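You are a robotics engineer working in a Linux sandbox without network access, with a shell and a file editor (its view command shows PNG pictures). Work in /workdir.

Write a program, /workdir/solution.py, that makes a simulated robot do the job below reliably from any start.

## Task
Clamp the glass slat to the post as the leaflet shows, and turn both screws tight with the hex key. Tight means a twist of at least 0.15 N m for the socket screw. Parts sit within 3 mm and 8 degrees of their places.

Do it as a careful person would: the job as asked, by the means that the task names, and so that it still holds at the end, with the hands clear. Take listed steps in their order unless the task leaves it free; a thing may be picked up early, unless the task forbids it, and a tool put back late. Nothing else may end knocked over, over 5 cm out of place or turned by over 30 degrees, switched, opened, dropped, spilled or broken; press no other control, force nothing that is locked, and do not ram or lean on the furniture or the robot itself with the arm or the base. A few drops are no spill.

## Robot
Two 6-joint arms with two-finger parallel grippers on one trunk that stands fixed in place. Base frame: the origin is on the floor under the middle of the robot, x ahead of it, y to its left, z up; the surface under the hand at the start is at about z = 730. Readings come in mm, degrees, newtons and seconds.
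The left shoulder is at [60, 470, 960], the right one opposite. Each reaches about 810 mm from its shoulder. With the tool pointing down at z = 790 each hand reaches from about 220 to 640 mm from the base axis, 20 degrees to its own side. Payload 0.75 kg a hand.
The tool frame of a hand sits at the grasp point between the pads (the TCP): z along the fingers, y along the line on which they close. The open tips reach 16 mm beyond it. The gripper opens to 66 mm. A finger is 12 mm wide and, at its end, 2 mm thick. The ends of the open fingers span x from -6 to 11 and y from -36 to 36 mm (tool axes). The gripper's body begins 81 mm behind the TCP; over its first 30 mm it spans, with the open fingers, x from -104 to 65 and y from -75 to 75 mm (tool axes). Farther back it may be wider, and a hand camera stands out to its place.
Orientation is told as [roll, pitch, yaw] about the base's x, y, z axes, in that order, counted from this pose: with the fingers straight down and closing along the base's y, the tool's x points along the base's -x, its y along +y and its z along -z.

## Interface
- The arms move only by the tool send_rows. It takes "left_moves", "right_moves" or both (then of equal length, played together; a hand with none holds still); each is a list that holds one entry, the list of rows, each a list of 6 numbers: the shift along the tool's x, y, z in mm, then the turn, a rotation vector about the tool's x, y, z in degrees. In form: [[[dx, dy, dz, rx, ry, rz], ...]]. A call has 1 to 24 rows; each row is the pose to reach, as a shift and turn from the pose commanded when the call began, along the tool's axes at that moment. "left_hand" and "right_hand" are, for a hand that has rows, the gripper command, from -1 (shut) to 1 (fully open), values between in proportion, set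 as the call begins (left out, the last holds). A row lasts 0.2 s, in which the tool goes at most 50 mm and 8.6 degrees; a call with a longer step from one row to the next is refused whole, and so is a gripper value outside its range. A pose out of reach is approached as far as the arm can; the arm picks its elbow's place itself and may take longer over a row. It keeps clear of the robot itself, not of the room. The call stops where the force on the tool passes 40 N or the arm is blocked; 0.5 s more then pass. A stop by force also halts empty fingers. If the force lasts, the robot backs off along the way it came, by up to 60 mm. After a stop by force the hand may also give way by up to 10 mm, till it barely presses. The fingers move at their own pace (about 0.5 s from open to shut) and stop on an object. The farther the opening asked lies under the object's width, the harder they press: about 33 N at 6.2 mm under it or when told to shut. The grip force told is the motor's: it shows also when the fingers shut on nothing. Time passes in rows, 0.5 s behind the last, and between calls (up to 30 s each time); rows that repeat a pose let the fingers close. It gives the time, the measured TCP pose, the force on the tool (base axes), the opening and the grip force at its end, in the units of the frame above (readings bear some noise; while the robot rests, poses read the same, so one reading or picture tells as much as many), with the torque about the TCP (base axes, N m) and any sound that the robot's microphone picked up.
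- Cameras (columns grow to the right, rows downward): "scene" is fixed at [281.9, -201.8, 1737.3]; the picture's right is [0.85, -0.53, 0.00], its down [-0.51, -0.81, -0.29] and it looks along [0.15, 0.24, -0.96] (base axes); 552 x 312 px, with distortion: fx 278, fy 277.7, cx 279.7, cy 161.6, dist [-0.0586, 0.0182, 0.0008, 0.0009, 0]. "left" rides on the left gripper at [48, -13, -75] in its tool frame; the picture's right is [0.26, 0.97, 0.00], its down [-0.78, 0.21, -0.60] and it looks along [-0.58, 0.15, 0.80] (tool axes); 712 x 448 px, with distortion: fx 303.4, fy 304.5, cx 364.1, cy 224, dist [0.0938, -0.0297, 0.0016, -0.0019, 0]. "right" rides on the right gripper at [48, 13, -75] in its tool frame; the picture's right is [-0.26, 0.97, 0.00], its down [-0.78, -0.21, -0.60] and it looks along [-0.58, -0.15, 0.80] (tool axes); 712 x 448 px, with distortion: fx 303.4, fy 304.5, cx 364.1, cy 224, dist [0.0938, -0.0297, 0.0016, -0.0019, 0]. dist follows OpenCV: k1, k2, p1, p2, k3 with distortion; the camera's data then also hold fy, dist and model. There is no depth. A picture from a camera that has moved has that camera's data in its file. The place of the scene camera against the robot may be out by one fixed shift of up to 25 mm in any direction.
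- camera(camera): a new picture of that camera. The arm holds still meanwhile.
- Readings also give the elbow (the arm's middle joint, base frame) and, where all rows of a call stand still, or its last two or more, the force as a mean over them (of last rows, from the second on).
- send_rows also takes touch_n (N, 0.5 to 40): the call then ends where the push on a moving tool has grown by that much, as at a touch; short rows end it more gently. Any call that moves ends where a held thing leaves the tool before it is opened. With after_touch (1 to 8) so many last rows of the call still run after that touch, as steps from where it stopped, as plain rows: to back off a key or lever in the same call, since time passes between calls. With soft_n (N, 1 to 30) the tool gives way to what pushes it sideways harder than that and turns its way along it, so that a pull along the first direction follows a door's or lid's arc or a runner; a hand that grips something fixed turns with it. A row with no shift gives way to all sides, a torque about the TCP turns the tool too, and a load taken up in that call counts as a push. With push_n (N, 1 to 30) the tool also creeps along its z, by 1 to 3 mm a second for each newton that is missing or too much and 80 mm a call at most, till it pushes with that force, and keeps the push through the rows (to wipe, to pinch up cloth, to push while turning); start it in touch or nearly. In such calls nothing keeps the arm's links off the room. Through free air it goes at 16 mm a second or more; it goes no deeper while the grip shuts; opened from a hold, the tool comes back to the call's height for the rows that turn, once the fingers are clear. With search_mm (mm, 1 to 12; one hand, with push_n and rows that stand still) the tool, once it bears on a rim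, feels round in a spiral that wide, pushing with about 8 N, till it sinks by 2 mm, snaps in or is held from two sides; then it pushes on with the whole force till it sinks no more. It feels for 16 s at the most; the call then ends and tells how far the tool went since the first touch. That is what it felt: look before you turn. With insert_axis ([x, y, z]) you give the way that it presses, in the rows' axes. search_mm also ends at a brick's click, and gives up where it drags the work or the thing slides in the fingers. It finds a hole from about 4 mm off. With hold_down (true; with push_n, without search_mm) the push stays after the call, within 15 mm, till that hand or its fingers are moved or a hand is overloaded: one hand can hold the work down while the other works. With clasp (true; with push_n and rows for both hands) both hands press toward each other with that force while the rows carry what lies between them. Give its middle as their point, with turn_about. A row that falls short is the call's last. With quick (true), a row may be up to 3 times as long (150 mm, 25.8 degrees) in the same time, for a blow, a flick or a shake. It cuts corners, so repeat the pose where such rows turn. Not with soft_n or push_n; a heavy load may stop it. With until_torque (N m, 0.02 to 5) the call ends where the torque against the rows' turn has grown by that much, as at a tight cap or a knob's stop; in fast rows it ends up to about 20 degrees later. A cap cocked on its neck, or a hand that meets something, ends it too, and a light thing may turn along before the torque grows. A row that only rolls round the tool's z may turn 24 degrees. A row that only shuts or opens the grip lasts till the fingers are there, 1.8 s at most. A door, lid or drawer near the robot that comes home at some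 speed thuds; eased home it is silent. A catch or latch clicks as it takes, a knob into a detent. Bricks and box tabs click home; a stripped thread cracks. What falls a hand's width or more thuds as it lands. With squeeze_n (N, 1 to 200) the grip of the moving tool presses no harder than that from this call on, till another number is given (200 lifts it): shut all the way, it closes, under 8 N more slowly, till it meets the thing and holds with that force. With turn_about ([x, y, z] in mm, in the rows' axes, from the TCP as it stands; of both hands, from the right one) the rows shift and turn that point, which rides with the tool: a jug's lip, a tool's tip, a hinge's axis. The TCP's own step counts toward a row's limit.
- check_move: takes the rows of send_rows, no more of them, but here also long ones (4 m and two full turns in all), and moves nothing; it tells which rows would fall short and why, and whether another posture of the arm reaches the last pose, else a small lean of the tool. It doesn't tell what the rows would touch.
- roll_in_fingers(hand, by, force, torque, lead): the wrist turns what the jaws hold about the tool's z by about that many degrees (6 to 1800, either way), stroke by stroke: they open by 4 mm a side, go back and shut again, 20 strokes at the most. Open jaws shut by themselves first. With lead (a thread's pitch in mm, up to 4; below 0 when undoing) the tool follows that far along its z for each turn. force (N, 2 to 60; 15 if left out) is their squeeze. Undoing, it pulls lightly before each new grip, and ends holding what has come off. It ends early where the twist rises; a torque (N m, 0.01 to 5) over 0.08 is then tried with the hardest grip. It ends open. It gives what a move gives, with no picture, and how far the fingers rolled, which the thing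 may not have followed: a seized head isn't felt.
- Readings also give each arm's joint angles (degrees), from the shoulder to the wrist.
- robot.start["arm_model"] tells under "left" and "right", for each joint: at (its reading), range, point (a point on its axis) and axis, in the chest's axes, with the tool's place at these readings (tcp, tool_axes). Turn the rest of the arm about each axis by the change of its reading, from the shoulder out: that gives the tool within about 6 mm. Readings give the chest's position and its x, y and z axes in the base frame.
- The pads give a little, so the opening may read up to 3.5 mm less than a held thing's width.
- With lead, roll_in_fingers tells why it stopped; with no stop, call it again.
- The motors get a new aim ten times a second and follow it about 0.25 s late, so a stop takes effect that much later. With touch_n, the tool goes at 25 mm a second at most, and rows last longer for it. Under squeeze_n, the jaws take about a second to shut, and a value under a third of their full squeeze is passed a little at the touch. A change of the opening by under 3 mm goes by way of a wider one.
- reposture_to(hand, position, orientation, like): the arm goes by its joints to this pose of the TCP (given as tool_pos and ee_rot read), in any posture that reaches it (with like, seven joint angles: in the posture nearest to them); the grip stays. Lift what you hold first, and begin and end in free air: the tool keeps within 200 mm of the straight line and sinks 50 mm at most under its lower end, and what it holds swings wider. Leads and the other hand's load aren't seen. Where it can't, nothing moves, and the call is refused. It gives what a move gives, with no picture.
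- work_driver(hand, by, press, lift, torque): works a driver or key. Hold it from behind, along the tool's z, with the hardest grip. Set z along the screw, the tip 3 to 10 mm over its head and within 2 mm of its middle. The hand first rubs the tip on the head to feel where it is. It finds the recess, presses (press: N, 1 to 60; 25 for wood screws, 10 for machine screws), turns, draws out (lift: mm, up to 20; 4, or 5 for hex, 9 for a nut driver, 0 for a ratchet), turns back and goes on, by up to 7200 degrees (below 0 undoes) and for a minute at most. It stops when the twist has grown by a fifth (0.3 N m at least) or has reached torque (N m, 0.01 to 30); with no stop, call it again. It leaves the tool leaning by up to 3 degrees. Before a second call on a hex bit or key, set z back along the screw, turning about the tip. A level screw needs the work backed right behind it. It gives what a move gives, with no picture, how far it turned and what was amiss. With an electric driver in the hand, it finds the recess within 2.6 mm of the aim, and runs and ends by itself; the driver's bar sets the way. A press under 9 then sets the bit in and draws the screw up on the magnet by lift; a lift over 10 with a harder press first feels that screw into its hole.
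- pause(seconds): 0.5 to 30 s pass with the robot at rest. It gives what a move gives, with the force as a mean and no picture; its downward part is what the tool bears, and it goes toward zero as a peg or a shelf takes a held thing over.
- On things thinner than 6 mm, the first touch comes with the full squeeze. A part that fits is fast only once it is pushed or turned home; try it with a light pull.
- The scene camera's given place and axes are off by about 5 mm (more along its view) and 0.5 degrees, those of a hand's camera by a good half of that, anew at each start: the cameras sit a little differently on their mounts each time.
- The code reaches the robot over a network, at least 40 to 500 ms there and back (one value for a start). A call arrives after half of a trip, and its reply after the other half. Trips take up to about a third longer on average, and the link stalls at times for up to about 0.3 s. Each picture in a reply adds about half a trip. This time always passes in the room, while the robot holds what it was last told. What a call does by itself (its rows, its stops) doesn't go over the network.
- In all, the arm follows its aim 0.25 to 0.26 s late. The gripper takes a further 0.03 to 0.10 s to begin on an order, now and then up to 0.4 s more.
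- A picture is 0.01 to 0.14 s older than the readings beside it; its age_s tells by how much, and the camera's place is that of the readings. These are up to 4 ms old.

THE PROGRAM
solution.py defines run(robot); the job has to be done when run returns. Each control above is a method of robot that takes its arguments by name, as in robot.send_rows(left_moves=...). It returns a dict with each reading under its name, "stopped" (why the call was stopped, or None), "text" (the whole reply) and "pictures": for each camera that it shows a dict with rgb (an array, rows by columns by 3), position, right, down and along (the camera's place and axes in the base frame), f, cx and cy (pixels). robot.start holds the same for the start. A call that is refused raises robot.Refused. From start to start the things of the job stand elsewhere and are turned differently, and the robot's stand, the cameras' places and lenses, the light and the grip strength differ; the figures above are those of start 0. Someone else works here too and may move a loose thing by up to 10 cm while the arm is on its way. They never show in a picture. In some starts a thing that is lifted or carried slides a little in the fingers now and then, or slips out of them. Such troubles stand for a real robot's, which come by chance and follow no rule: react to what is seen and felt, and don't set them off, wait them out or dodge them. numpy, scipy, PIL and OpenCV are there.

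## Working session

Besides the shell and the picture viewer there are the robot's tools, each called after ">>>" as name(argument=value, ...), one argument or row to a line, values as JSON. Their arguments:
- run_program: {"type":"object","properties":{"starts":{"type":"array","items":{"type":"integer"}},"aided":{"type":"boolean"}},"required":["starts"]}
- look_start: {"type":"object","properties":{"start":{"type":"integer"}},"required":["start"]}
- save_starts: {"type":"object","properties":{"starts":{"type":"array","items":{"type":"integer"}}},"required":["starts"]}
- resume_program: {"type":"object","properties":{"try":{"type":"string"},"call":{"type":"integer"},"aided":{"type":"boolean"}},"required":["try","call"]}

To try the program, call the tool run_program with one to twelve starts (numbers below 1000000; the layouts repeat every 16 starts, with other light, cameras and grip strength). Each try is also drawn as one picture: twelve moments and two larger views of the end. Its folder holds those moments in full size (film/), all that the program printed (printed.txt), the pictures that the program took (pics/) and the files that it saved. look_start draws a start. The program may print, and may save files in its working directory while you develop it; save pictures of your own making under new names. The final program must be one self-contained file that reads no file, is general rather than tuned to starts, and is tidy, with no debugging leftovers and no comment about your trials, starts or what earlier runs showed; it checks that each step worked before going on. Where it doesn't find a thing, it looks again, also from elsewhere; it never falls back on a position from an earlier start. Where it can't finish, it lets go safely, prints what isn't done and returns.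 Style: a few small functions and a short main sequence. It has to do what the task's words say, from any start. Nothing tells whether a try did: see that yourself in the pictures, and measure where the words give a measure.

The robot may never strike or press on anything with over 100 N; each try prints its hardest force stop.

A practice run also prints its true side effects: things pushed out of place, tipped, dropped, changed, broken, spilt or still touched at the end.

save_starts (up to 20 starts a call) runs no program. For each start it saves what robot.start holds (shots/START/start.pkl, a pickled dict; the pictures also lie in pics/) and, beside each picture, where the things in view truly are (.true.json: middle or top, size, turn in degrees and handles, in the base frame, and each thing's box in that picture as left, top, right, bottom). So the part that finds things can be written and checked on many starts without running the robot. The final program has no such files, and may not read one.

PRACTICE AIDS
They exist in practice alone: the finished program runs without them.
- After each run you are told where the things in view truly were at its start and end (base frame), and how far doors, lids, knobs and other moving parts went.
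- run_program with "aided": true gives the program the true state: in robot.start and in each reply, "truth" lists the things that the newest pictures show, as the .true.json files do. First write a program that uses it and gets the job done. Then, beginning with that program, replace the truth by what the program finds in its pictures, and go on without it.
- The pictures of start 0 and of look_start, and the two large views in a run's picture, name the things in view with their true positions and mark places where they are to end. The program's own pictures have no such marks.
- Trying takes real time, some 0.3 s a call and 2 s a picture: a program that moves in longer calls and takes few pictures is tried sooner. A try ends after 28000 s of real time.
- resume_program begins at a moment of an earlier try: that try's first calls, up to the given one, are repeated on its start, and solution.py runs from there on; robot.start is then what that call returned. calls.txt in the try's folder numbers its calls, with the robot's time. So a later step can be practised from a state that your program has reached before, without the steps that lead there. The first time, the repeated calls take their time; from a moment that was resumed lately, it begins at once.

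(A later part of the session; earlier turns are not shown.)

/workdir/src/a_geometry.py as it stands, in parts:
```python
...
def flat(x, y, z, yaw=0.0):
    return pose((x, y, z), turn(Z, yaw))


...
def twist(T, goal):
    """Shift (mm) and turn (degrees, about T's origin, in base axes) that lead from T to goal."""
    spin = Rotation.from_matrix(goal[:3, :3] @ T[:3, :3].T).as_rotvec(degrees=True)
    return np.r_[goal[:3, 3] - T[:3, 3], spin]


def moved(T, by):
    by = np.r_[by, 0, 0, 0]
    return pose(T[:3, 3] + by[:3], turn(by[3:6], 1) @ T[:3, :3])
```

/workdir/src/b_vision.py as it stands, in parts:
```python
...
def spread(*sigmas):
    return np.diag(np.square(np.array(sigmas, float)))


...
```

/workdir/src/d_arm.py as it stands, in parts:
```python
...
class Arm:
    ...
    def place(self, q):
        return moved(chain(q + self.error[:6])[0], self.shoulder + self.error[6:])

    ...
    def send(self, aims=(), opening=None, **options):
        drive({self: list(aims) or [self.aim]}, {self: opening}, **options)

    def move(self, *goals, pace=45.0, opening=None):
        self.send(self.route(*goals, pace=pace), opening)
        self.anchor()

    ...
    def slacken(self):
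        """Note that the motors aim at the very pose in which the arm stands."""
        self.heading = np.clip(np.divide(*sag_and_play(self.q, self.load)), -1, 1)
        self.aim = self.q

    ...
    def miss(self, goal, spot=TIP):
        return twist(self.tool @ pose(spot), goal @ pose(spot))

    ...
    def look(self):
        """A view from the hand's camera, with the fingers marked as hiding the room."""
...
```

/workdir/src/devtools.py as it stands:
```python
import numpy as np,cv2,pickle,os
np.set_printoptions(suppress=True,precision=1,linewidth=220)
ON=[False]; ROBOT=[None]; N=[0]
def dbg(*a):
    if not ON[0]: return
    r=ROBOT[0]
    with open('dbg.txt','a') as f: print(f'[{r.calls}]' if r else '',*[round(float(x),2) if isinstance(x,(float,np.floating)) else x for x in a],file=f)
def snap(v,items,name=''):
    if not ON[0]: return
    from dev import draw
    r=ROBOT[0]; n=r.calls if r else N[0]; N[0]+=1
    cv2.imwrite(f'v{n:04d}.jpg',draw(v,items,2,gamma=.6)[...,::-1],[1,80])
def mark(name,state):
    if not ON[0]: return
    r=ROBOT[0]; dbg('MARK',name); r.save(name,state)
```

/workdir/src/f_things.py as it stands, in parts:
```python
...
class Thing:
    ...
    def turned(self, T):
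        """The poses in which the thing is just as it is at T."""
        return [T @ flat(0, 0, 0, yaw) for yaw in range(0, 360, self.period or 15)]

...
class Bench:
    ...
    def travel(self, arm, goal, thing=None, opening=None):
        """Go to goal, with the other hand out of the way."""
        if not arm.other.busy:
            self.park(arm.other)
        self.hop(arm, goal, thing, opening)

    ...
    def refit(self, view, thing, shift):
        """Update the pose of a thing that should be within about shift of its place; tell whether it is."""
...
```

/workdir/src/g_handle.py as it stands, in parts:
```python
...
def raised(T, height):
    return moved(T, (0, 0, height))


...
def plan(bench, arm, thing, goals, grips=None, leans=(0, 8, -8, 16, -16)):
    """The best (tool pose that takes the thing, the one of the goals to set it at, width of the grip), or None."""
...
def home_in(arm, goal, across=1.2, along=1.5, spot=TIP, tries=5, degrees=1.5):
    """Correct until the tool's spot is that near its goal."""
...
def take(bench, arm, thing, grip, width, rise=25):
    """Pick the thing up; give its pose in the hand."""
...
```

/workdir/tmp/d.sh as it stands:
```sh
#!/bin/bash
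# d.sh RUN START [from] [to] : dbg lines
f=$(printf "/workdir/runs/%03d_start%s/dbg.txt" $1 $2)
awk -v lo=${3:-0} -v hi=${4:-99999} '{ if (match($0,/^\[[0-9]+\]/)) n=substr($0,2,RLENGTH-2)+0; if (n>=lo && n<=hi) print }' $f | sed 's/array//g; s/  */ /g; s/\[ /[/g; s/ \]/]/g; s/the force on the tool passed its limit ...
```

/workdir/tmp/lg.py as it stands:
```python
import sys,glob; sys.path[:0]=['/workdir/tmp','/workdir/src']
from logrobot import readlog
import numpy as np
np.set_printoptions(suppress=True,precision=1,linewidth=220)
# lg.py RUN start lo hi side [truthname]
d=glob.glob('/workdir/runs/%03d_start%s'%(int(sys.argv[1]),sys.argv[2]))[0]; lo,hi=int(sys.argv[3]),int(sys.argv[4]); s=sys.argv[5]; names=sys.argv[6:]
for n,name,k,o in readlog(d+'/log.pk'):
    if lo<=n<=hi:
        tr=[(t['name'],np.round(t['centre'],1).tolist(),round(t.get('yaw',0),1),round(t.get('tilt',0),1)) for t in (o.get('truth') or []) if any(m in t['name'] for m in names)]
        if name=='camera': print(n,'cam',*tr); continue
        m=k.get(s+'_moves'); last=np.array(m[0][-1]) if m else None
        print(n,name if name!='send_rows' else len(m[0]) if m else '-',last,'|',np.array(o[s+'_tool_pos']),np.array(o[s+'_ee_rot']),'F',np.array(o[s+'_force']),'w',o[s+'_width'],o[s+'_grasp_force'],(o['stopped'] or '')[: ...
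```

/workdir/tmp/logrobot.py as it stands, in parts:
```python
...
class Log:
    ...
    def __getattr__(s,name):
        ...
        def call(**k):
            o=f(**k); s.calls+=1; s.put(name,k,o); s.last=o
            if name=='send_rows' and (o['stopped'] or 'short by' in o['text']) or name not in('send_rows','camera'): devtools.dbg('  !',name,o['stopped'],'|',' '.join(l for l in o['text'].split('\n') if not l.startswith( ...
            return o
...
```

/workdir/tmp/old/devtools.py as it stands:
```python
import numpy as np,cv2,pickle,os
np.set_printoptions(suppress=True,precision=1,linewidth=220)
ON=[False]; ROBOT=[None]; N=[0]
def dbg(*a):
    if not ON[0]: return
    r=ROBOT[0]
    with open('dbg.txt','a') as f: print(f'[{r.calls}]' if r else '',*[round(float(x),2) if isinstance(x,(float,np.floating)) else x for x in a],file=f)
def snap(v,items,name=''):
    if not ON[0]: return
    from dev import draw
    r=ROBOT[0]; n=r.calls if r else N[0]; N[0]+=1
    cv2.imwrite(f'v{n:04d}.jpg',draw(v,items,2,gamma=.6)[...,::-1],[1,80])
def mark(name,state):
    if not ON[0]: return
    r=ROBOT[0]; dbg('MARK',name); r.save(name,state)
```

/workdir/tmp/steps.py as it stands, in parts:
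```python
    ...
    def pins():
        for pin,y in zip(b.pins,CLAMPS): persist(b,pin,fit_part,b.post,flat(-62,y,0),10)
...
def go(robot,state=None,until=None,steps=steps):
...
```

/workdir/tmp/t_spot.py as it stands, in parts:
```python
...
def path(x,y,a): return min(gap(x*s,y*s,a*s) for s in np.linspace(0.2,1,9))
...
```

```bash
cd /workdir; tmp/d.sh 31 0
```

```text
[170] refit pin 0.63 [2.7 -5.1 0.1 -0. -0. 0.]
[172] refit pin 0.59 [0.26 -0.21 -0.14 -0.04 -0.02 0.22]
[176] reach pin [-0.51 1.13 -0.43 0.29 0.25 -0.03]
[178] width 6.3 8
[179] lift [-3.25 4.05 -2.6 0.51 0.51 -0.06]
[182] hold pin 0.53 6.6 [0.18 -0.63 0.01 1.21 0.41 0.03]
[182] refit post 0.6 [-0.61 0.54 0.42 0.42 -0.6 0.12]
[189] hover [-1. 0.19 -1.11 0.11 0.26 -0.12]
[190] feel 2.5 [-0.77 -0.95 0.31 -0.22 -0.16 -0.03] [-3.5 1.3 3.7]
[191] feel 3.5 [-0.8 -2.79 0.36 -0.63 -0.16 0.46] [-4.7 2.2 3.7]
[192] feel 4.5 [0. 0.05 2.57 -0.2 -0.49 0.37] [-5. 1.2 1.8]
[194] home [-0.4 0.23 -2.25 0.18 0.02 0.12] [1.9 -0.9 12.8]
[196] home [-1.1 0.38 -2.36 -0.07 0.33 -0.39] [-2.1 0.2 12.2]
[198] open 32.8 [1.5 -0.2 0.5] [487.85 278.64 791.96]
[199] off [-1.98 0.38 -2.61 0.05 0.52 -0.14]
[200] refit pin 0.74 [-0.44 0.69 0.21 -0.01 -0. 0.03]
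[200] refit post 0.69 [0.38 0.32 0.85 0.1 -0.16 -0.]
[200] fitted pin [0.28 -0.02 2. -0.03 -0.17 0.42]
[202] refit pin 0.67 [3.23 -5.95 0.17 0.02 -0.03 -0.03]
[204] refit pin 0.61 [0.02 0.4 -0.25 -0.02 0.03 0.01]
[207] reach pin [-0.43 -0.13 0.48 0.17 -0.04 0.06]
[209] width 6.6 8
[210] lift [-2.76 2.09 -2.05 0.24 0.12 0.03]
[213] hold pin 0.66 6.6 [-1.38 0.7 3.27 -0.07 -0.48 0.02]
[213] refit post 0.54 [-0.4 0.03 -0.91 -0.06 0.16 0.14]
[220] hover [-0.5 2.32 -0.33 0.33 0.15 0.03]
[221] feel 2.5 [-0.22 2.41 3.67 0.23 -0.35 0.03] [-5.4 1.4 1.6]
[223] home [-2.43 4.55 -5.1 0.26 0.65 0.26] [-5.5 1.4 15.3]
[225] home [-4.96 6.21 -5.43 0.13 0.47 0.04] [-4.3 2.6 11.7]
[227] hold pin 0.61 6.6 [0.49 0.25 -0.26 -0.05 1.18 -0.04]
[227] refit post 0.63 [-0.04 -0.23 0.91 0.06 0.04 0.03]
[232] hover [0.34 0.22 -0.88 -0.14 -0.07 0.03]
[233] feel 2.5 [1.26 1.29 3. -0.25 -0.67 0.13] [-2.4 -0.3 1.1]
[235] home [-1.17 1.36 -3.41 0.11 0.51 0.28] [-0.2 -0.1 15.9]
[237] home [-4.33 1.92 -3.72 0.1 0.42 0.17] [-4.9 0.5 11.2]
[239] hold pin 0.58 6.6 [-0.87 0.72 3.92 -0.31 -1.13 0.03]
[239] refit post 0.6 [0.1 0.09 -0.19 -0.02 0.07 0.01]
[245] hover [-0.54 -0.1 0.61 -0. 0. -0.07]
[246] feel 2.5 [1.65 -1.52 3.85 -0.11 -0.9 -0.08] [-2.8 0.9 1.7]
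[248] home [1.82 -1.57 0.66 0.04 -0.01 -0.12] [0.7 -0.3 13.5]
[250] open 32.8 [-0.4 -0.2 -0.3] [485.71 403.98 797.36]
[251] off [-0.55 0.58 -0.96 -0.02 -0.18 -0.05]
[252] refit pin 0.46 [-0.07 -0.25 -0.1 0.01 0. 0.]
[252] refit post 0.65 [0.38 -0.13 -0.01 -0.09 -0.18 -0.]
[252] fitted pin [-2.27 1.45 -0.46 0.05 0.19 0.13]
[252] MARK pins
[252] CRASH "/workdir/tmp/steps.py", line 38, in go /workdir/tmp/steps.py", line 12, in pads r/src/g_handle.py", line 188, in persist kdir/src/h_job.py", line 85, in fit_part d_arm.Trouble: no grip serves to fit the pad
[252] cpu 4.59
```

```bash
cd /workdir; python tmp/vs.py 31 0 182,200,213,227,239,252 3 480 150 960 510 1.1; python tmp/lg.py 31 0 210 252 left pin | cut -c1-170; cat tmp/vs.py
```

```text
210 5 [ -7.2  -4.2 -38.7   1.1  -1.3   0.2] | [276.3 103.7 800.2] [ -2.4  -1.6 -31.5] F [-1.4  0.8 -4.9] w 6.6 25.8 
211 3 [ -0.9  -2.  -37.5   0.1   0.    0.1] | [275.8 104.7 839.1] [ -2.6  -1.5 -31.6] F [-0.8 -0.5 -4.4] w 6.6 26.5 
212 15 [-21.7 373.   19.5  -4.   -0.4 -30.5] | [494.3 401.5 810.8] [-1.5 -2.2 -0.6] F [ 2.7 -0.7  2.4] w 6.6 25.9 
213 cam ('safety pin', [492.0, 276.0, 775.0], 129.0, 0) ('safety pin', [491.0, 402.0, 792.0], 47.0, 0) ('clamping jig', [509.0, 337.0, 759.0], -90.0, 0)
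214 2 [-5.6 -5.3  1.8  0.7 -0.5 -0. ] | [495.2 398.3 806.9] [-1.8 -2.1 -0.7] F [-6.2  1.5  0.2] w 6.6 26.5 
215 3 [ 1.2  1.1  1.2  0.   0.3 -0.2] | [495.8 397.  806.8] [-2.  -2.1 -0.7] F [-4.4  0.9  0.6] w 6.6 25.2 
216 3 [ 4.8  2.5  2.7 -0.2  0.8 -0.1] | [494.4 397.4 805.7] [-2.1 -1.9 -0.7] F [ 1.9 -0.8  1.1] w 6.6 26.0 
217 3 [-0.3  1.6 -0.3 -0.3  0.  -0.1] | [494.4 399.5 805.4] [-2.1 -1.8 -0.6] F [-1.4 -0.5  1.4] w 6.6 26.0 
218 3 [-1.2 -2.2 -1.5 -0.1 -0.3 -0. ] | [492.9 399.9 805.1] [-1.6 -1.5 -0.7] F [-3.6  1.7  0.6] w 6.6 26.0 
219 3 [-5.3 -2.5 -2.   0.5 -1.  -0.2] | [494.7 399.4 805.8] [-1.7 -1.9 -0.2] F [-5.6  0.3  1.1] w 6.6 25.5 
220 3 [ 0.3 -0.9  0.5  0.1  0.1  0.7] | [495.  396.6 806.1] [-2.2 -2.  -0.6] F [-3.6 -0.3  1.1] w 6.6 26.1 
221 4 [ 2.9  0.6  7.2 -0.1  0.9 -0. ] | [494.1 396.6 800. ] [-2.1 -1.5 -0.6] F [-5.4  1.4  1.6] w 6.6 26.2 
222 4 [ 5.5 -1.6  8.7 -0.2  0.1 -0.3] | [495.2 394.6 799.2] [-2.2 -2.3 -0.7] F [ 0.9  0.4 13.7] w 6.6 25.8 
223 4 [ 1.9  0.4  4.5 -0.1  0.6 -0. ] | [495.7 394.5 798.9] [-2.1 -2.5 -0.8] F [-5.5  1.4 15.3] w 6.6 25.8 
224 3 [-9.8 -3.5 -8.6  0.2 -1.2  0.1] | [498.1 393.  799.5] [-2.1 -2.3 -0.6] F [-7.5  3.5  6.6] w 6.6 25.8 
225 4 [ 1.9  0.4  4.6 -0.1  0.6 -0. ] | [498.3 392.7 799.2] [-2.  -2.3 -0.6] F [-4.3  2.6 11.7] w 6.6 25.7 
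226 4 [ -6.   -1.9 -31.5   0.3  -2.    0.1] | [494.9 392.4 806.3] [-1.9 -1.3 -0.6] F [-0.8  1.2 -4.7] w 6.6 26.5 
227 cam ('safety pin', [492.0, 276.0, 775.0], 129.0, 0) ('safety pin', [491.0, 393.0, 789.0], 47.0, 3) ('clamping jig', [509.0, 337.0, 759.0], -90.0, 0)
228 2 [ 5.3  9.6  3.8 -0.2 -1.2  0.1] | [493.2 397.7 805.1] [-1.8 -3.  -0.5] F [ 8.1 -1.3 -2.7] w 6.6 26.1 
229 3 [-3.9 -0.1 -3.6  0.1 -0.3  0. ] | [493.5 399.3 806.6] [-1.8 -2.8 -0.6] F [-1.4  0.3 -4. ] w 6.6 25.8 
230 3 [-2.4 -2.   0.6  0.1 -0.5 -0. ] | [496.2 398.8 808. ] [-2.  -3.3 -0.6] F [-1.   0.9 -3.5] w 6.6 26.1 
231 3 [ 7.6 -0.4  5.8 -0.3  1.3 -0.1] | [493.8 399.  806.1] [-2.  -3.1 -0.6] F [ 6.9 -0.2 -2.7] w 6.6 25.5 
232 3 [-2.7 -1.3 -1.7 -0.1 -0.1  0. ] | [494.  397.9 807.5] [-1.7 -2.9 -0.6] F [-3.3  1.1 -1.9] w 6.6 26.2 
233 4 [ 6.8  1.3 15.8 -0.3  2.1 -0. ] | [492.5 396.9 801.5] [-1.6 -2.3 -0.7] F [-2.4 -0.3  1.1] w 6.6 26.0 
234 4 [ 3.5  1.   9.3  0.3 -0.3 -0.1] | [493.8 397.3 798.7] [-1.7 -3.2 -0.8] F [ 2.8 -0.1 13.9] w 6.6 26.0 
235 4 [ 2.   0.4  4.5 -0.1  0.6 -0. ] | [494.3 397.2 798.1] [-1.9 -3.5 -0.8] F [-0.2 -0.1 15.9] w 6.6 25.9 
236 2 [-10.2  -1.5  -8.5   0.2  -1.2  -0. ] | [497.  396.7 798.6] [-1.9 -3.4 -0.8] F [-9.5  1.9  7.2] w 6.6 26.2 
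237 4 [ 2.   0.4  4.5 -0.1  0.6 -0. ] | [497.5 396.6 798.4] [-1.9 -3.4 -0.7] F [-4.9  0.5 11.2] w 6.6 26.1 
238 5 [ -6.7  -1.9 -32.9   0.3  -2.    0.1] | [493.9 397.1 807.3] [-1.8 -2.2 -0.7] F [ 0.6  0.4 -4.2] w 6.6 26.0 
239 cam ('safety pin', [492.0, 276.0, 775.0], 129.0, 0) ('safety pin', [489.0, 398.0, 791.0], 47.0, 6) ('clamping jig', [509.0, 337.0, 759.0], -90.0, 0)
240 2 [-0.7  2.2 -3.1  0.5  0.4 -0.1] | [494.7 399.5 810.6] [-2.2 -1.9 -0.7] F [ 0.2  1.  -4. ] w 6.6 26.2 
241 3 [ 1.3 -2.8  1.8  0.   0.3 -0.2] | [495.2 398.1 811.8] [-2.2 -2.  -0.3] F [ 2.3 -1.1 -4. ] w 6.6 25.9 
242 3 [ 5.1  0.2  8.8 -0.2  1.3  0.5] | [495.  397.  811.3] [-2.4 -2.1 -0.5] F [ 5.6 -0.5  0.1] w 6.6 25.6 
243 3 [ 2.7  1.9  5.9 -0.4  0.9  0.1] | [492.9 397.3 810.2] [-2.2 -1.6 -0.7] F [-4.8  0.8  0.3] w 6.6 26.1 
244 3 [-3.8  0.8 -1.3  0.  -0.6 -0.2] | [495.4 396.9 810.8] [-2.3 -1.9 -0.7] F [-5.9  0.8  1. ] w 6.6 26.1 
245 3 [ 4.   1.9  1.2 -0.2  0.6 -0.3] | [494.8 397.9 809.7] [-2.2 -1.8 -0.5] F [-0.4 -0.6 -0.1] w 6.6 25.9 
246 4 [ 2.8  0.6  7.2 -0.1  0.9 -0. ] | [492.3 399.4 804.3] [-2.1 -0.9 -0.5] F [-2.8  0.9  1.7] w 6.6 25.9 
247 4 [ 2.7  0.3  9.1  0.1 -0.7 -0. ] | [490.7 399.8 797.9] [-2.1 -1.5 -0.4] F [ 2.4 -0.9 12.5] w 6.6 25.8 
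248 4 [ 1.9  0.4  4.5 -0.1  0.6 -0. ] | [491.6 399.7 797.6] [-2.2 -1.8 -0.4] F [ 0.7 -0.3 13.5] w 6.6 25.9 
249 2 [-1.3 -0.9 -2.9  0.2 -0.3 -0.2] | [491.7 399.7 797.7] [-2.2 -1.8 -0.4] F [ 3.4 -0.6 12.1] w 6.6 26.2 
250 3 [0. 0. 0. 0. 0. 0.] | [491.8 399.7 798.1] [-2.2 -1.9 -0.4] F [-0.4 -0.2 -0.3] w 32.8 0.1 
251 10 [-10.7  -4.  -67.3   0.5  -3.    0.1] | [492.2 398.7 844.2] [-2.3 -1.7 -0.5] F [-1.3  0.4 -4.9] w 32.8 0.0 
252 cam ('safety pin', [492.0, 276.0, 775.0], 129.0, 0) ('safety pin', [485.0, 400.0, 782.0], 50.0, 0) ('clamping jig', [509.0, 337.0, 759.0], -90.0, 0)
import sys,glob,cv2,numpy as np
# vs.py RUN start list cols [x0 y0 x1 y1] [scale]
d=glob.glob('/workdir/runs/%03d_start%s'%(int(sys.argv[1]),sys.argv[2]))[0]; idx=[int(i) for i in sys.argv[3].split(',')]; cols=int(sys.argv[4])
c=[2*int(x) for x in sys.argv[5:9]] or [0,0,1424,896]; k=float(sys.argv[9]) if len(sys.argv)>9 else min(1,1600/cols/(c[2]-c[0]))
ims=[]
for i in idx:
    f=glob.glob(f'{d}/v{i:04d}*.jpg')[0]; im=cv2.resize(cv2.imread(f)[c[1]:c[3],c[0]:c[2]],None,fx=k,fy=k,interpolation=cv2.INTER_AREA); cv2.putText(im,f.split('/')[-1][1:-4],(4,16),0,.55,(0,0,255),2); ims.append(im)
h,w=ims[0].shape[:2]; W=np.zeros((h*((len(ims)+cols-1)//cols),w*cols,3),np.uint8)
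for j,i in enumerate(ims): W[j//cols*h:j//cols*h+i.shape[0],j%cols*w:j%cols*w+i.shape[1]]=i[:h,:w]
cv2.imwrite('/workdir/tmp/a.png',W)
```

View /workdir/tmp/a.png

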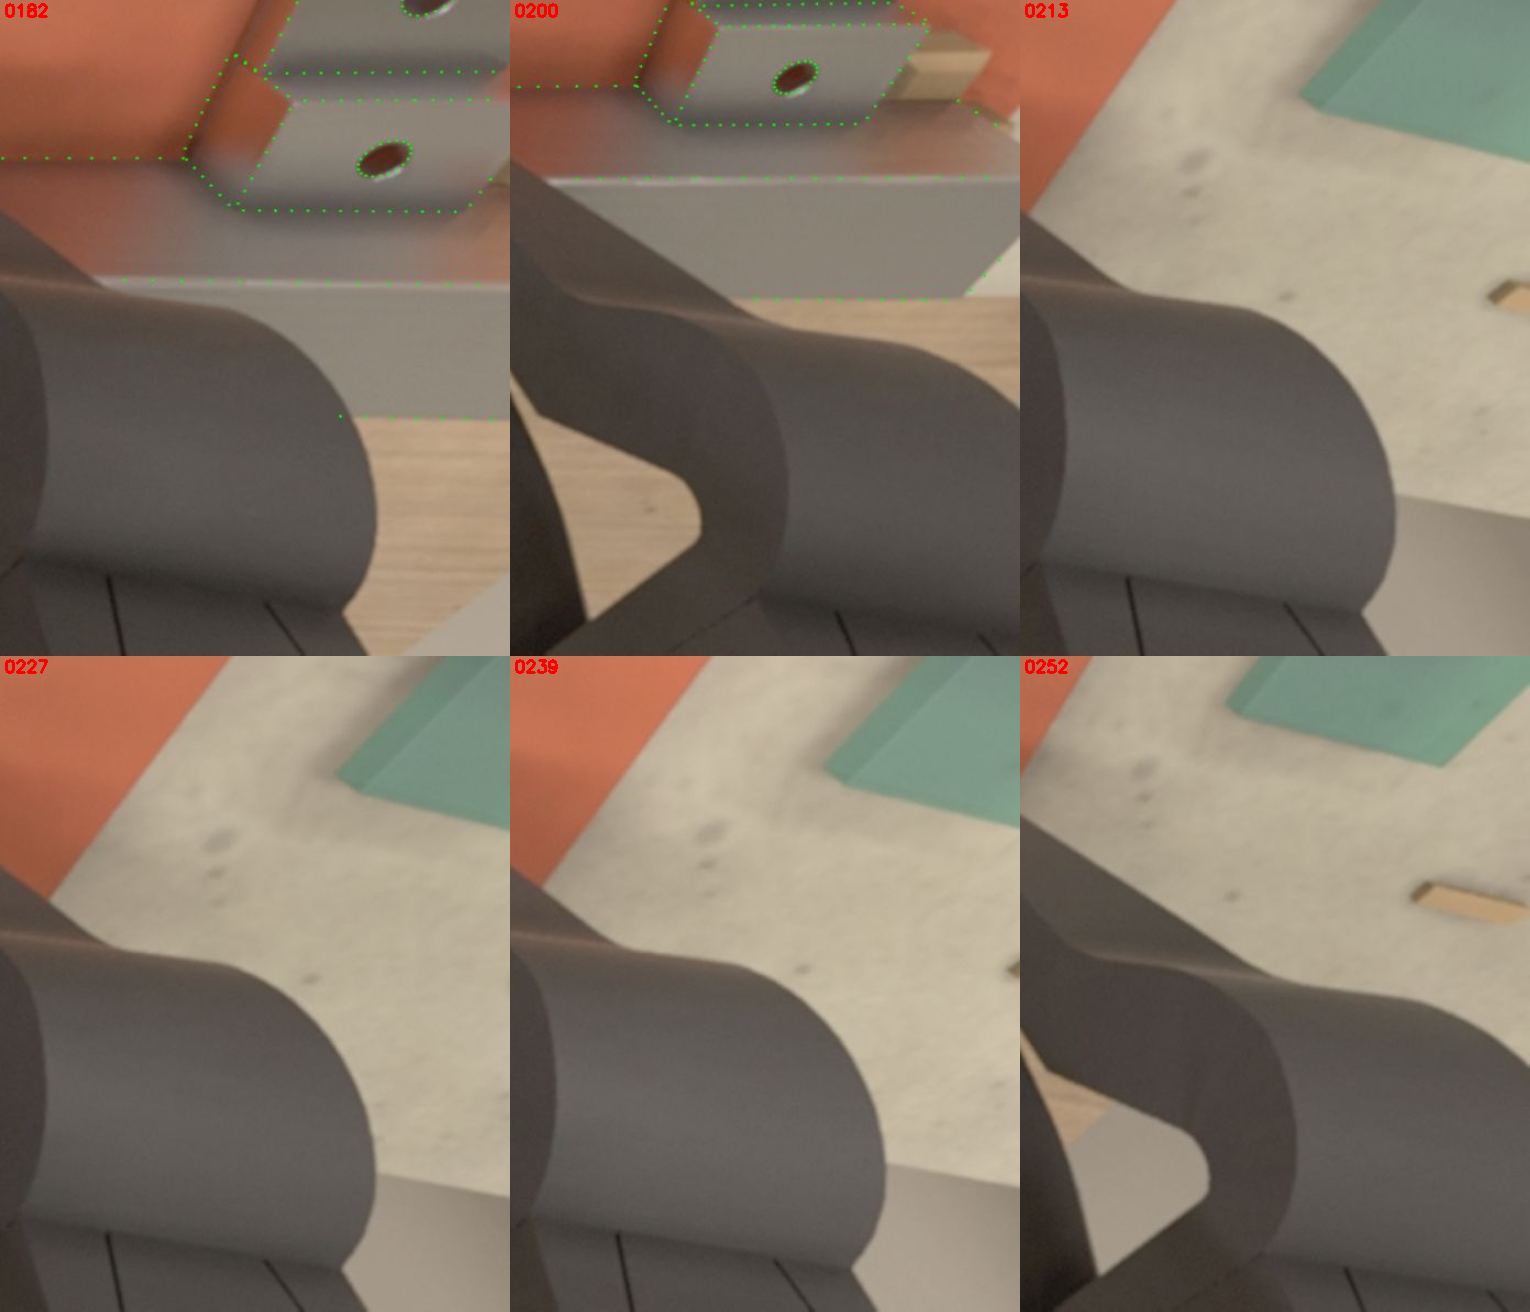

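```bash
cd /workdir; python tmp/vs.py 31 0 182,200,213,227,239,252 3 285 110 445 250 1.4; python - <<'E'
import cv2,numpy as np,sys
sys.path[:0]=['/workdir/tmp','/workdir/src']
import devtools
E
cat tmp/dev.py | head -30
```

```text
import sys,pickle,glob,json
sys.path.insert(0,'/workdir/src')
from b_vision import *
np.set_printoptions(suppress=True,precision=2,linewidth=200)
def draw(v,items,scale=1,crop=None,gamma=0.7):
    im=(255*(v.rgb/255.)**gamma).astype(np.uint8)
    x0,y0=0,0
    if crop: x0,y0=crop[:2]; im=im[crop[1]:crop[3],crop[0]:crop[2]]
    im=cv2.resize(im,None,fx=scale,fy=scale,interpolation=cv2.INTER_CUBIC)
    cols=[(0,255,0),(0,255,255),(255,0,255),(255,255,0),(0,128,255)]
    for j,it in enumerate(items):
        _,px,n,w=v.edges_of(*it)
        for p in px: cv2.circle(im,tuple(np.int32(((p-[x0,y0]+.5)*scale-.5)*16)),10 if scale<3 else 16,cols[j%5],-1,cv2.LINE_AA,4)
    return im
def save(ims,cols=2,name='/workdir/tmp/a.png'):
    h=max(i.shape[0] for i in ims); w=max(i.shape[1] for i in ims)
    W=np.zeros((h*((len(ims)+cols-1)//cols),w*cols,3),np.uint8)
    for k,i in enumerate(ims): W[k//cols*h:k//cols*h+i.shape[0],k%cols*w:k%cols*w+i.shape[1]]=i
    cv2.imwrite(name,W[...,::-1])
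def toolpose(st,s): return pose(st[s+'_tool_pos'],Rotation.from_euler('xyz',st[s+'_ee_rot'],degrees=True).as_matrix()@np.diag([-1.,1,-1]))
def logpics(path):
    log=pickle.load(open(path,'rb')); out=[]
    if isinstance(log[0],dict): return [(L['side'],L['state'],L['pic'],L['truth']) for L in log]
    st=log[0][2]
    for n,k,o,note in log:
        if n=='camera': out.append((k['camera'],st,o['pictures'][k['camera']],o.get('truth')))
        elif 'left_tool_pos' in o: st=o
    return out
MOUNT={s:pose((48,sg*13,-75),Rotation.from_euler('ZXZ',[-90+sg*14.84,36.62,180],degrees=True).as_matrix()) for s,sg in (('left',-1),('right',1))}
def finger_shape(w):
```

View /workdir/tmp/a.png

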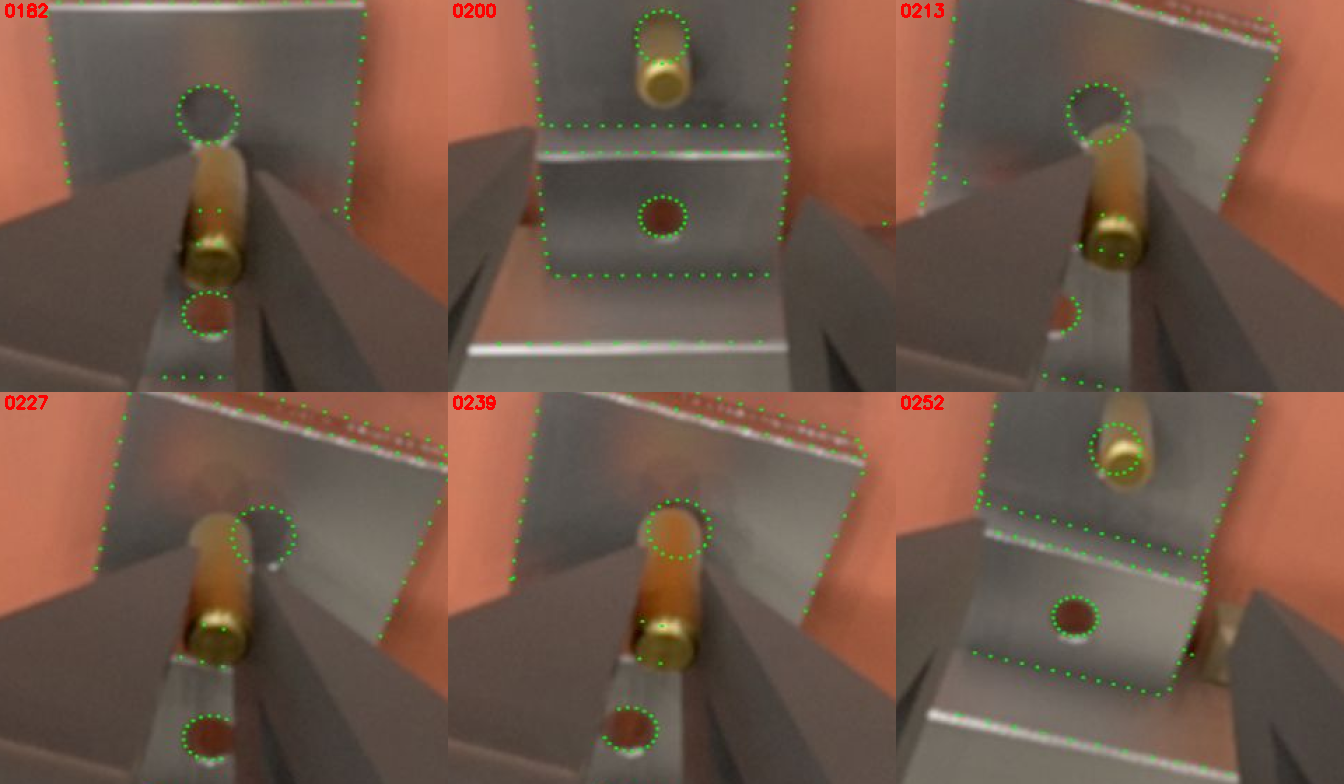

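```bash
cd /workdir; sed -i "s/if name=='send_rows' and (o\['stopped'\] or/if name=='send_rows' and (o['stopped'] or 'push_n' in k or/" tmp/logrobot.py; cat > solution.py <<'E'
import sys; sys.path[:0]=['/workdir/tmp']
from steps import *
def st(b):
    def post(): pass
    def exp():
        arm=b.left; thing=b.pins[0]; base=b.post; where=flat(-62,-62,2.5)
        thing.place,grip,goal,width=plan(b,arm,thing,thing.turned(base.place@where))
        where=inv(base.place)@goal
        held=take(b,arm,thing,grip,width)
        b.travel(arm,raised(base.place@where@inv(held),22),thing)
        for off in ((0,0),(2,0),(0,2),(-2,0),(0,-3),(3,2),(-3,-2),(-2,3)):
            view=arm.look(); b.refit(view,base,1.5)
            T,m=view.fit(PIN,arm.tool@held,spread(1.5,1.5,.3,3,3,.1)); dbg('held',m,twist(held,inv(arm.tool)@T)); held=inv(arm.tool)@T
            tool,spot=base.place@where@inv(held),held[:3,3]
            hover=moved(tool,(*off,9.5)); arm.move(hover,pace=3); home_in(arm,hover,1.2,1.5,spot,3)
            dbg(off,'hover',arm.miss(tool,spot))
            try: arm.send([arm.aim]*2,push_n=10,search_mm=6)
            except Mishap as m: dbg(m)
            dbg('after',arm.miss(tool,spot),arm.force,b.robot.last['time'])
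            arm.look()
            arm.slacken(); arm.aim=arm.q+1.0*SHOULDER
            arm.move(raised(tool,22),pace=4); dbg('up',arm.miss(raised(tool,22))); arm.move(raised(tool,22),pace=4)
    return [post,exp]
def run(robot): go(robot,'030_start0/state_0167_post',steps=st)
E
```

```text
(no output)
```

>>> resume_program(
  try="030_start0",
  call=167,
  aided=true,
)

```text
start 0: the program ran to its end; ended at 507 s after 77 calls; force stops 0; side effects: glass pin0 is still touched; picture: runs/032_start0/film.png
truly, at the start (base frame, mm): clamp post middle [352.0, 10.0, 762.0], turned -90.0 degrees; glass slat middle [408.0, 225.0, 758.0], turned 0.0 degrees; safety pin middle [373.0, -194.0, 754.0], turned 137.0 degrees; rubber pad middle [338.0, 325.0, 753.0], turned -90.0 degrees; clamp cover middle [495.0, 374.0, 751.0], turned 139.0 degrees; safety pin middle [298.0, -214.0, 754.0], turned 16.0 degrees; rubber pad middle [408.0, 325.0, 753.0], turned -90.0 degrees; clamp cover middle [405.0, 393.0, 751.0], turned -45.0 degrees; socket screw middle [412.0, -358.0, 759.0], turned 58.0 degrees; socket screw middle [420.0, -183.0, 759.0], turned -8.0 degrees; hex key middle [523.0, -240.0, 796.0], turned -90.0 degrees; cream job board middle [463.0, 10.0, 758.0], turned -90.0 degrees; clamping jig middle [533.0, 10.0, 759.0], turned -90.0 degrees
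truly, at the end (base frame, mm): clamp post middle [526.0, 333.0, 780.0], turned -90.0 degrees; glass slat middle [384.0, 552.0, 758.0], turned 0.0 degrees; safety pin middle [488.0, 269.0, 804.0], turned 98.0 degrees; rubber pad middle [315.0, 653.0, 753.0], turned -90.0 degrees; clamp cover middle [472.0, 700.0, 751.0], turned 139.0 degrees; clamp cover middle [382.0, 720.0, 751.0], turned -45.0 degrees; clamping jig middle [509.0, 334.0, 759.0], turned -90.0 degrees; cream job board middle [439.0, 337.0, 758.0], turned -90.0 degrees; hex key middle [499.0, 87.0, 796.0], turned -90.0 degrees; cloth middle [552.0, -561.0, 741.0]; leaflet middle [799.0, -53.0, 863.0], turned -84.0 degrees
```

```bash
cd /workdir; W=500 tmp/d.sh 32 0 178 | grep -v "refit post"; python tmp/lg.py 32 0 180 300 left pin | grep cam | sed "s/('clamping jig', //; s/safety//g" | cut -c1-150
```

```text
[178] lift [-2.18 1.78 -2.6 -0.02 0.15 0.02]
[181] held 0.74 [0.29 0.22 -0.01 0.92 1.79 -0.02]
[184] (0, 0) hover [0.14 1.06 -10.38 -0.09 0.41 -0.1]
[185] ! send_rows stopped in row 2 (left hand): it sank and bears again, or is held from two sides; the commanded pose is now the measured one | the left tool went since the first touch: [-4.4, 5.6, -8.0]
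[185] stopped in row 2 (left hand): it sank and bears again, or is held from two sides; the commanded pose is now the measured one
[185] after [-3.94 -0.2 0.97 1.72 2.64 0.51] [-1.1 0. 7.] 335.2
[187] up [-7.14 2.11 -19.39 0.84 2.63 0.29]
[189] held 0.62 [1.82 0.24 -0.06 -0.45 2.97 0.05]
[193] (2, 0) hover [-2.58 -1.14 -9.06 -0.07 -0. 0.12]
[194] ! send_rows None | the left tool went since the first touch: [7.5, -0.7, -2.3]
[194] after [-17.03 3.21 -3.53 0.64 2.2 -0.32] [6.5 3.3 13.9] 363.2
[196] up [4.56 11.11 -7.08 0.74 0.53 0.37]
[198] held 0.31 [0.47 0.13 -0.04 0.81 0.03 -0.08]
[202] (0, 2) hover [0.17 -0.09 -9.57 0.21 0.06 0.11]
[203] ! send_rows None | the left tool went since the first touch: [-1.7, 0.6, -3.0]
[203] after [-8.62 3.48 0.36 1.02 3.28 -0.29] [10.9 3.1 9.3] 391.2
[205] up [5.49 9.55 -10.25 0.6 0.61 0.2]
[207] held 0.28 [0.15 0.1 -0.01 -0. -0.19 -0.]
[209] (-2, 0) hover [1.09 0.51 -8.09 0.17 0.36 -0.22]
[210] ! send_rows None | the left tool went since the first touch: [1.9, -2.0, -2.4]
[210] after [-7.56 5.41 0.15 0.97 1.86 4.26] [-17.1 0.7 13.9] 415.9
[212] up [-11.34 -6.3 -8.33 0.29 1.55 -0.4]
[214] held 0.27 [0.05 -0.3 -0. 1.43 -0.97 -0.14]
[218] (0, -3) hover [-0.15 1.8 -9.19 -0.11 -0.33 -0.21]
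[219] ! send_rows stopped in row 2 (left hand): it sank and bears again, or is held from two sides; the commanded pose is now the measured one | the left tool went since the first touch: [4.8, -1.2, -5.0]
[219] stopped in row 2 (left hand): it sank and bears again, or is held from two sides; the commanded pose is now the measured one
[219] after [-5.53 2.21 4.34 0.23 -0.34 -0.35] [0.4 0. 5.4] 428.0
[221] up [-5.06 2.56 -17.66 1.12 1.8 0.04]
[223] held 0.31 [0.07 0.61 0.03 -0.82 -0.25 0.04]
[225] (3, 2) hover [-3.49 -1.25 -8.62 0.27 0.03 -0.07]
[226] ! send_rows None | the left tool went since the first touch: [-0.3, 8.2, 0.1]
[226] after [-3.72 -8.84 6.01 0.73 0.86 -1.77] [11.2 -2.6 9.5] 452.9
[228] up [2.31 4.49 -9.23 0.31 0.66 0.58]
[230] held 0.31 [0.6 0.01 -0.03 0.36 -0.62 -0.05]
[234] (-3, -2) hover [2.7 2.28 -10.04 -0.17 -0.1 -0.22]
[235] ! send_rows None | the left tool went since the first touch: [-0.7, 1.2, 0.1]
[235] after [-2.99 3.8 5.73 0.77 2.47 -1.38] [11.1 -0.3 9.3] 480.5
[237] up [3.81 7.84 -7.12 0.62 0.5 0.51]
[239] held 0.34 [0.78 0.36 -0.01 1.52 -1.72 -0.15]
[240] (-2, 3) hover [1.64 -3.42 -9.32 0.05 0.06 0.]
[241] ! send_rows None | the left tool went since the first touch: [-0.5, -3.7, 0.2]
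[241] after [0.48 0.97 6.01 0.26 1.48 -0.03] [12.1 -2.4 8.8] 504.0
[243] up [2.33 3.83 -10.68 0.46 0.59 -0.03]
[244] MARK exp
[244] cpu 4.36
181 cam (' pin', [491.0, 277.0, 795.0], 138.0, 1) [509.0, 337.0, 759.0], -90.0, 0)
186 cam (' pin', [493.0, 276.0, 775.0], 135.0, 2) [509.0, 337.0, 759.0], -90.0, 0)
189 cam (' pin', [489.0, 274.0, 798.0], 136.0, 5) [509.0, 337.0, 759.0], -90.0, 0)
195 cam (' pin', [504.0, 273.0, 783.0], 130.0, 28) [509.0, 337.0, 759.0], -90.0, 0)
198 cam (' pin', [490.0, 277.0, 801.0], 129.0, 30) [509.0, 337.0, 759.0], -90.0, 0)
204 cam (' pin', [496.0, 273.0, 778.0], 131.0, 27) [509.0, 337.0, 759.0], -90.0, 0)
207 cam (' pin', [490.0, 273.0, 801.0], 130.0, 29) [509.0, 337.0, 759.0], -90.0, 0)
211 cam (' pin', [494.0, 270.0, 780.0], 118.0, 37) [507.0, 334.0, 759.0], -90.0, 0)
214 cam (' pin', [484.0, 276.0, 799.0], 122.0, 40) [507.0, 334.0, 759.0], -90.0, 0)
220 cam (' pin', [491.0, 271.0, 778.0], 108.0, 65) [507.0, 334.0, 759.0], -90.0, 0)
223 cam (' pin', [484.0, 275.0, 803.0], 107.0, 65) [507.0, 334.0, 759.0], -90.0, 0)
227 cam (' pin', [489.0, 282.0, 778.0], 103.0, 71) [509.0, 334.0, 759.0], -90.0, 0)
230 cam (' pin', [484.0, 275.0, 803.0], 99.0, 72) [509.0, 334.0, 759.0], -90.0, 0)
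236 cam (' pin', [489.0, 269.0, 778.0], 103.0, 70) [509.0, 334.0, 759.0], -90.0, 0)
239 cam (' pin', [486.0, 273.0, 807.0], 99.0, 73) [509.0, 334.0, 759.0], -90.0, 0)
242 cam (' pin', [488.0, 269.0, 778.0], 100.0, 73) [509.0, 334.0, 759.0], -90.0, 0)
```

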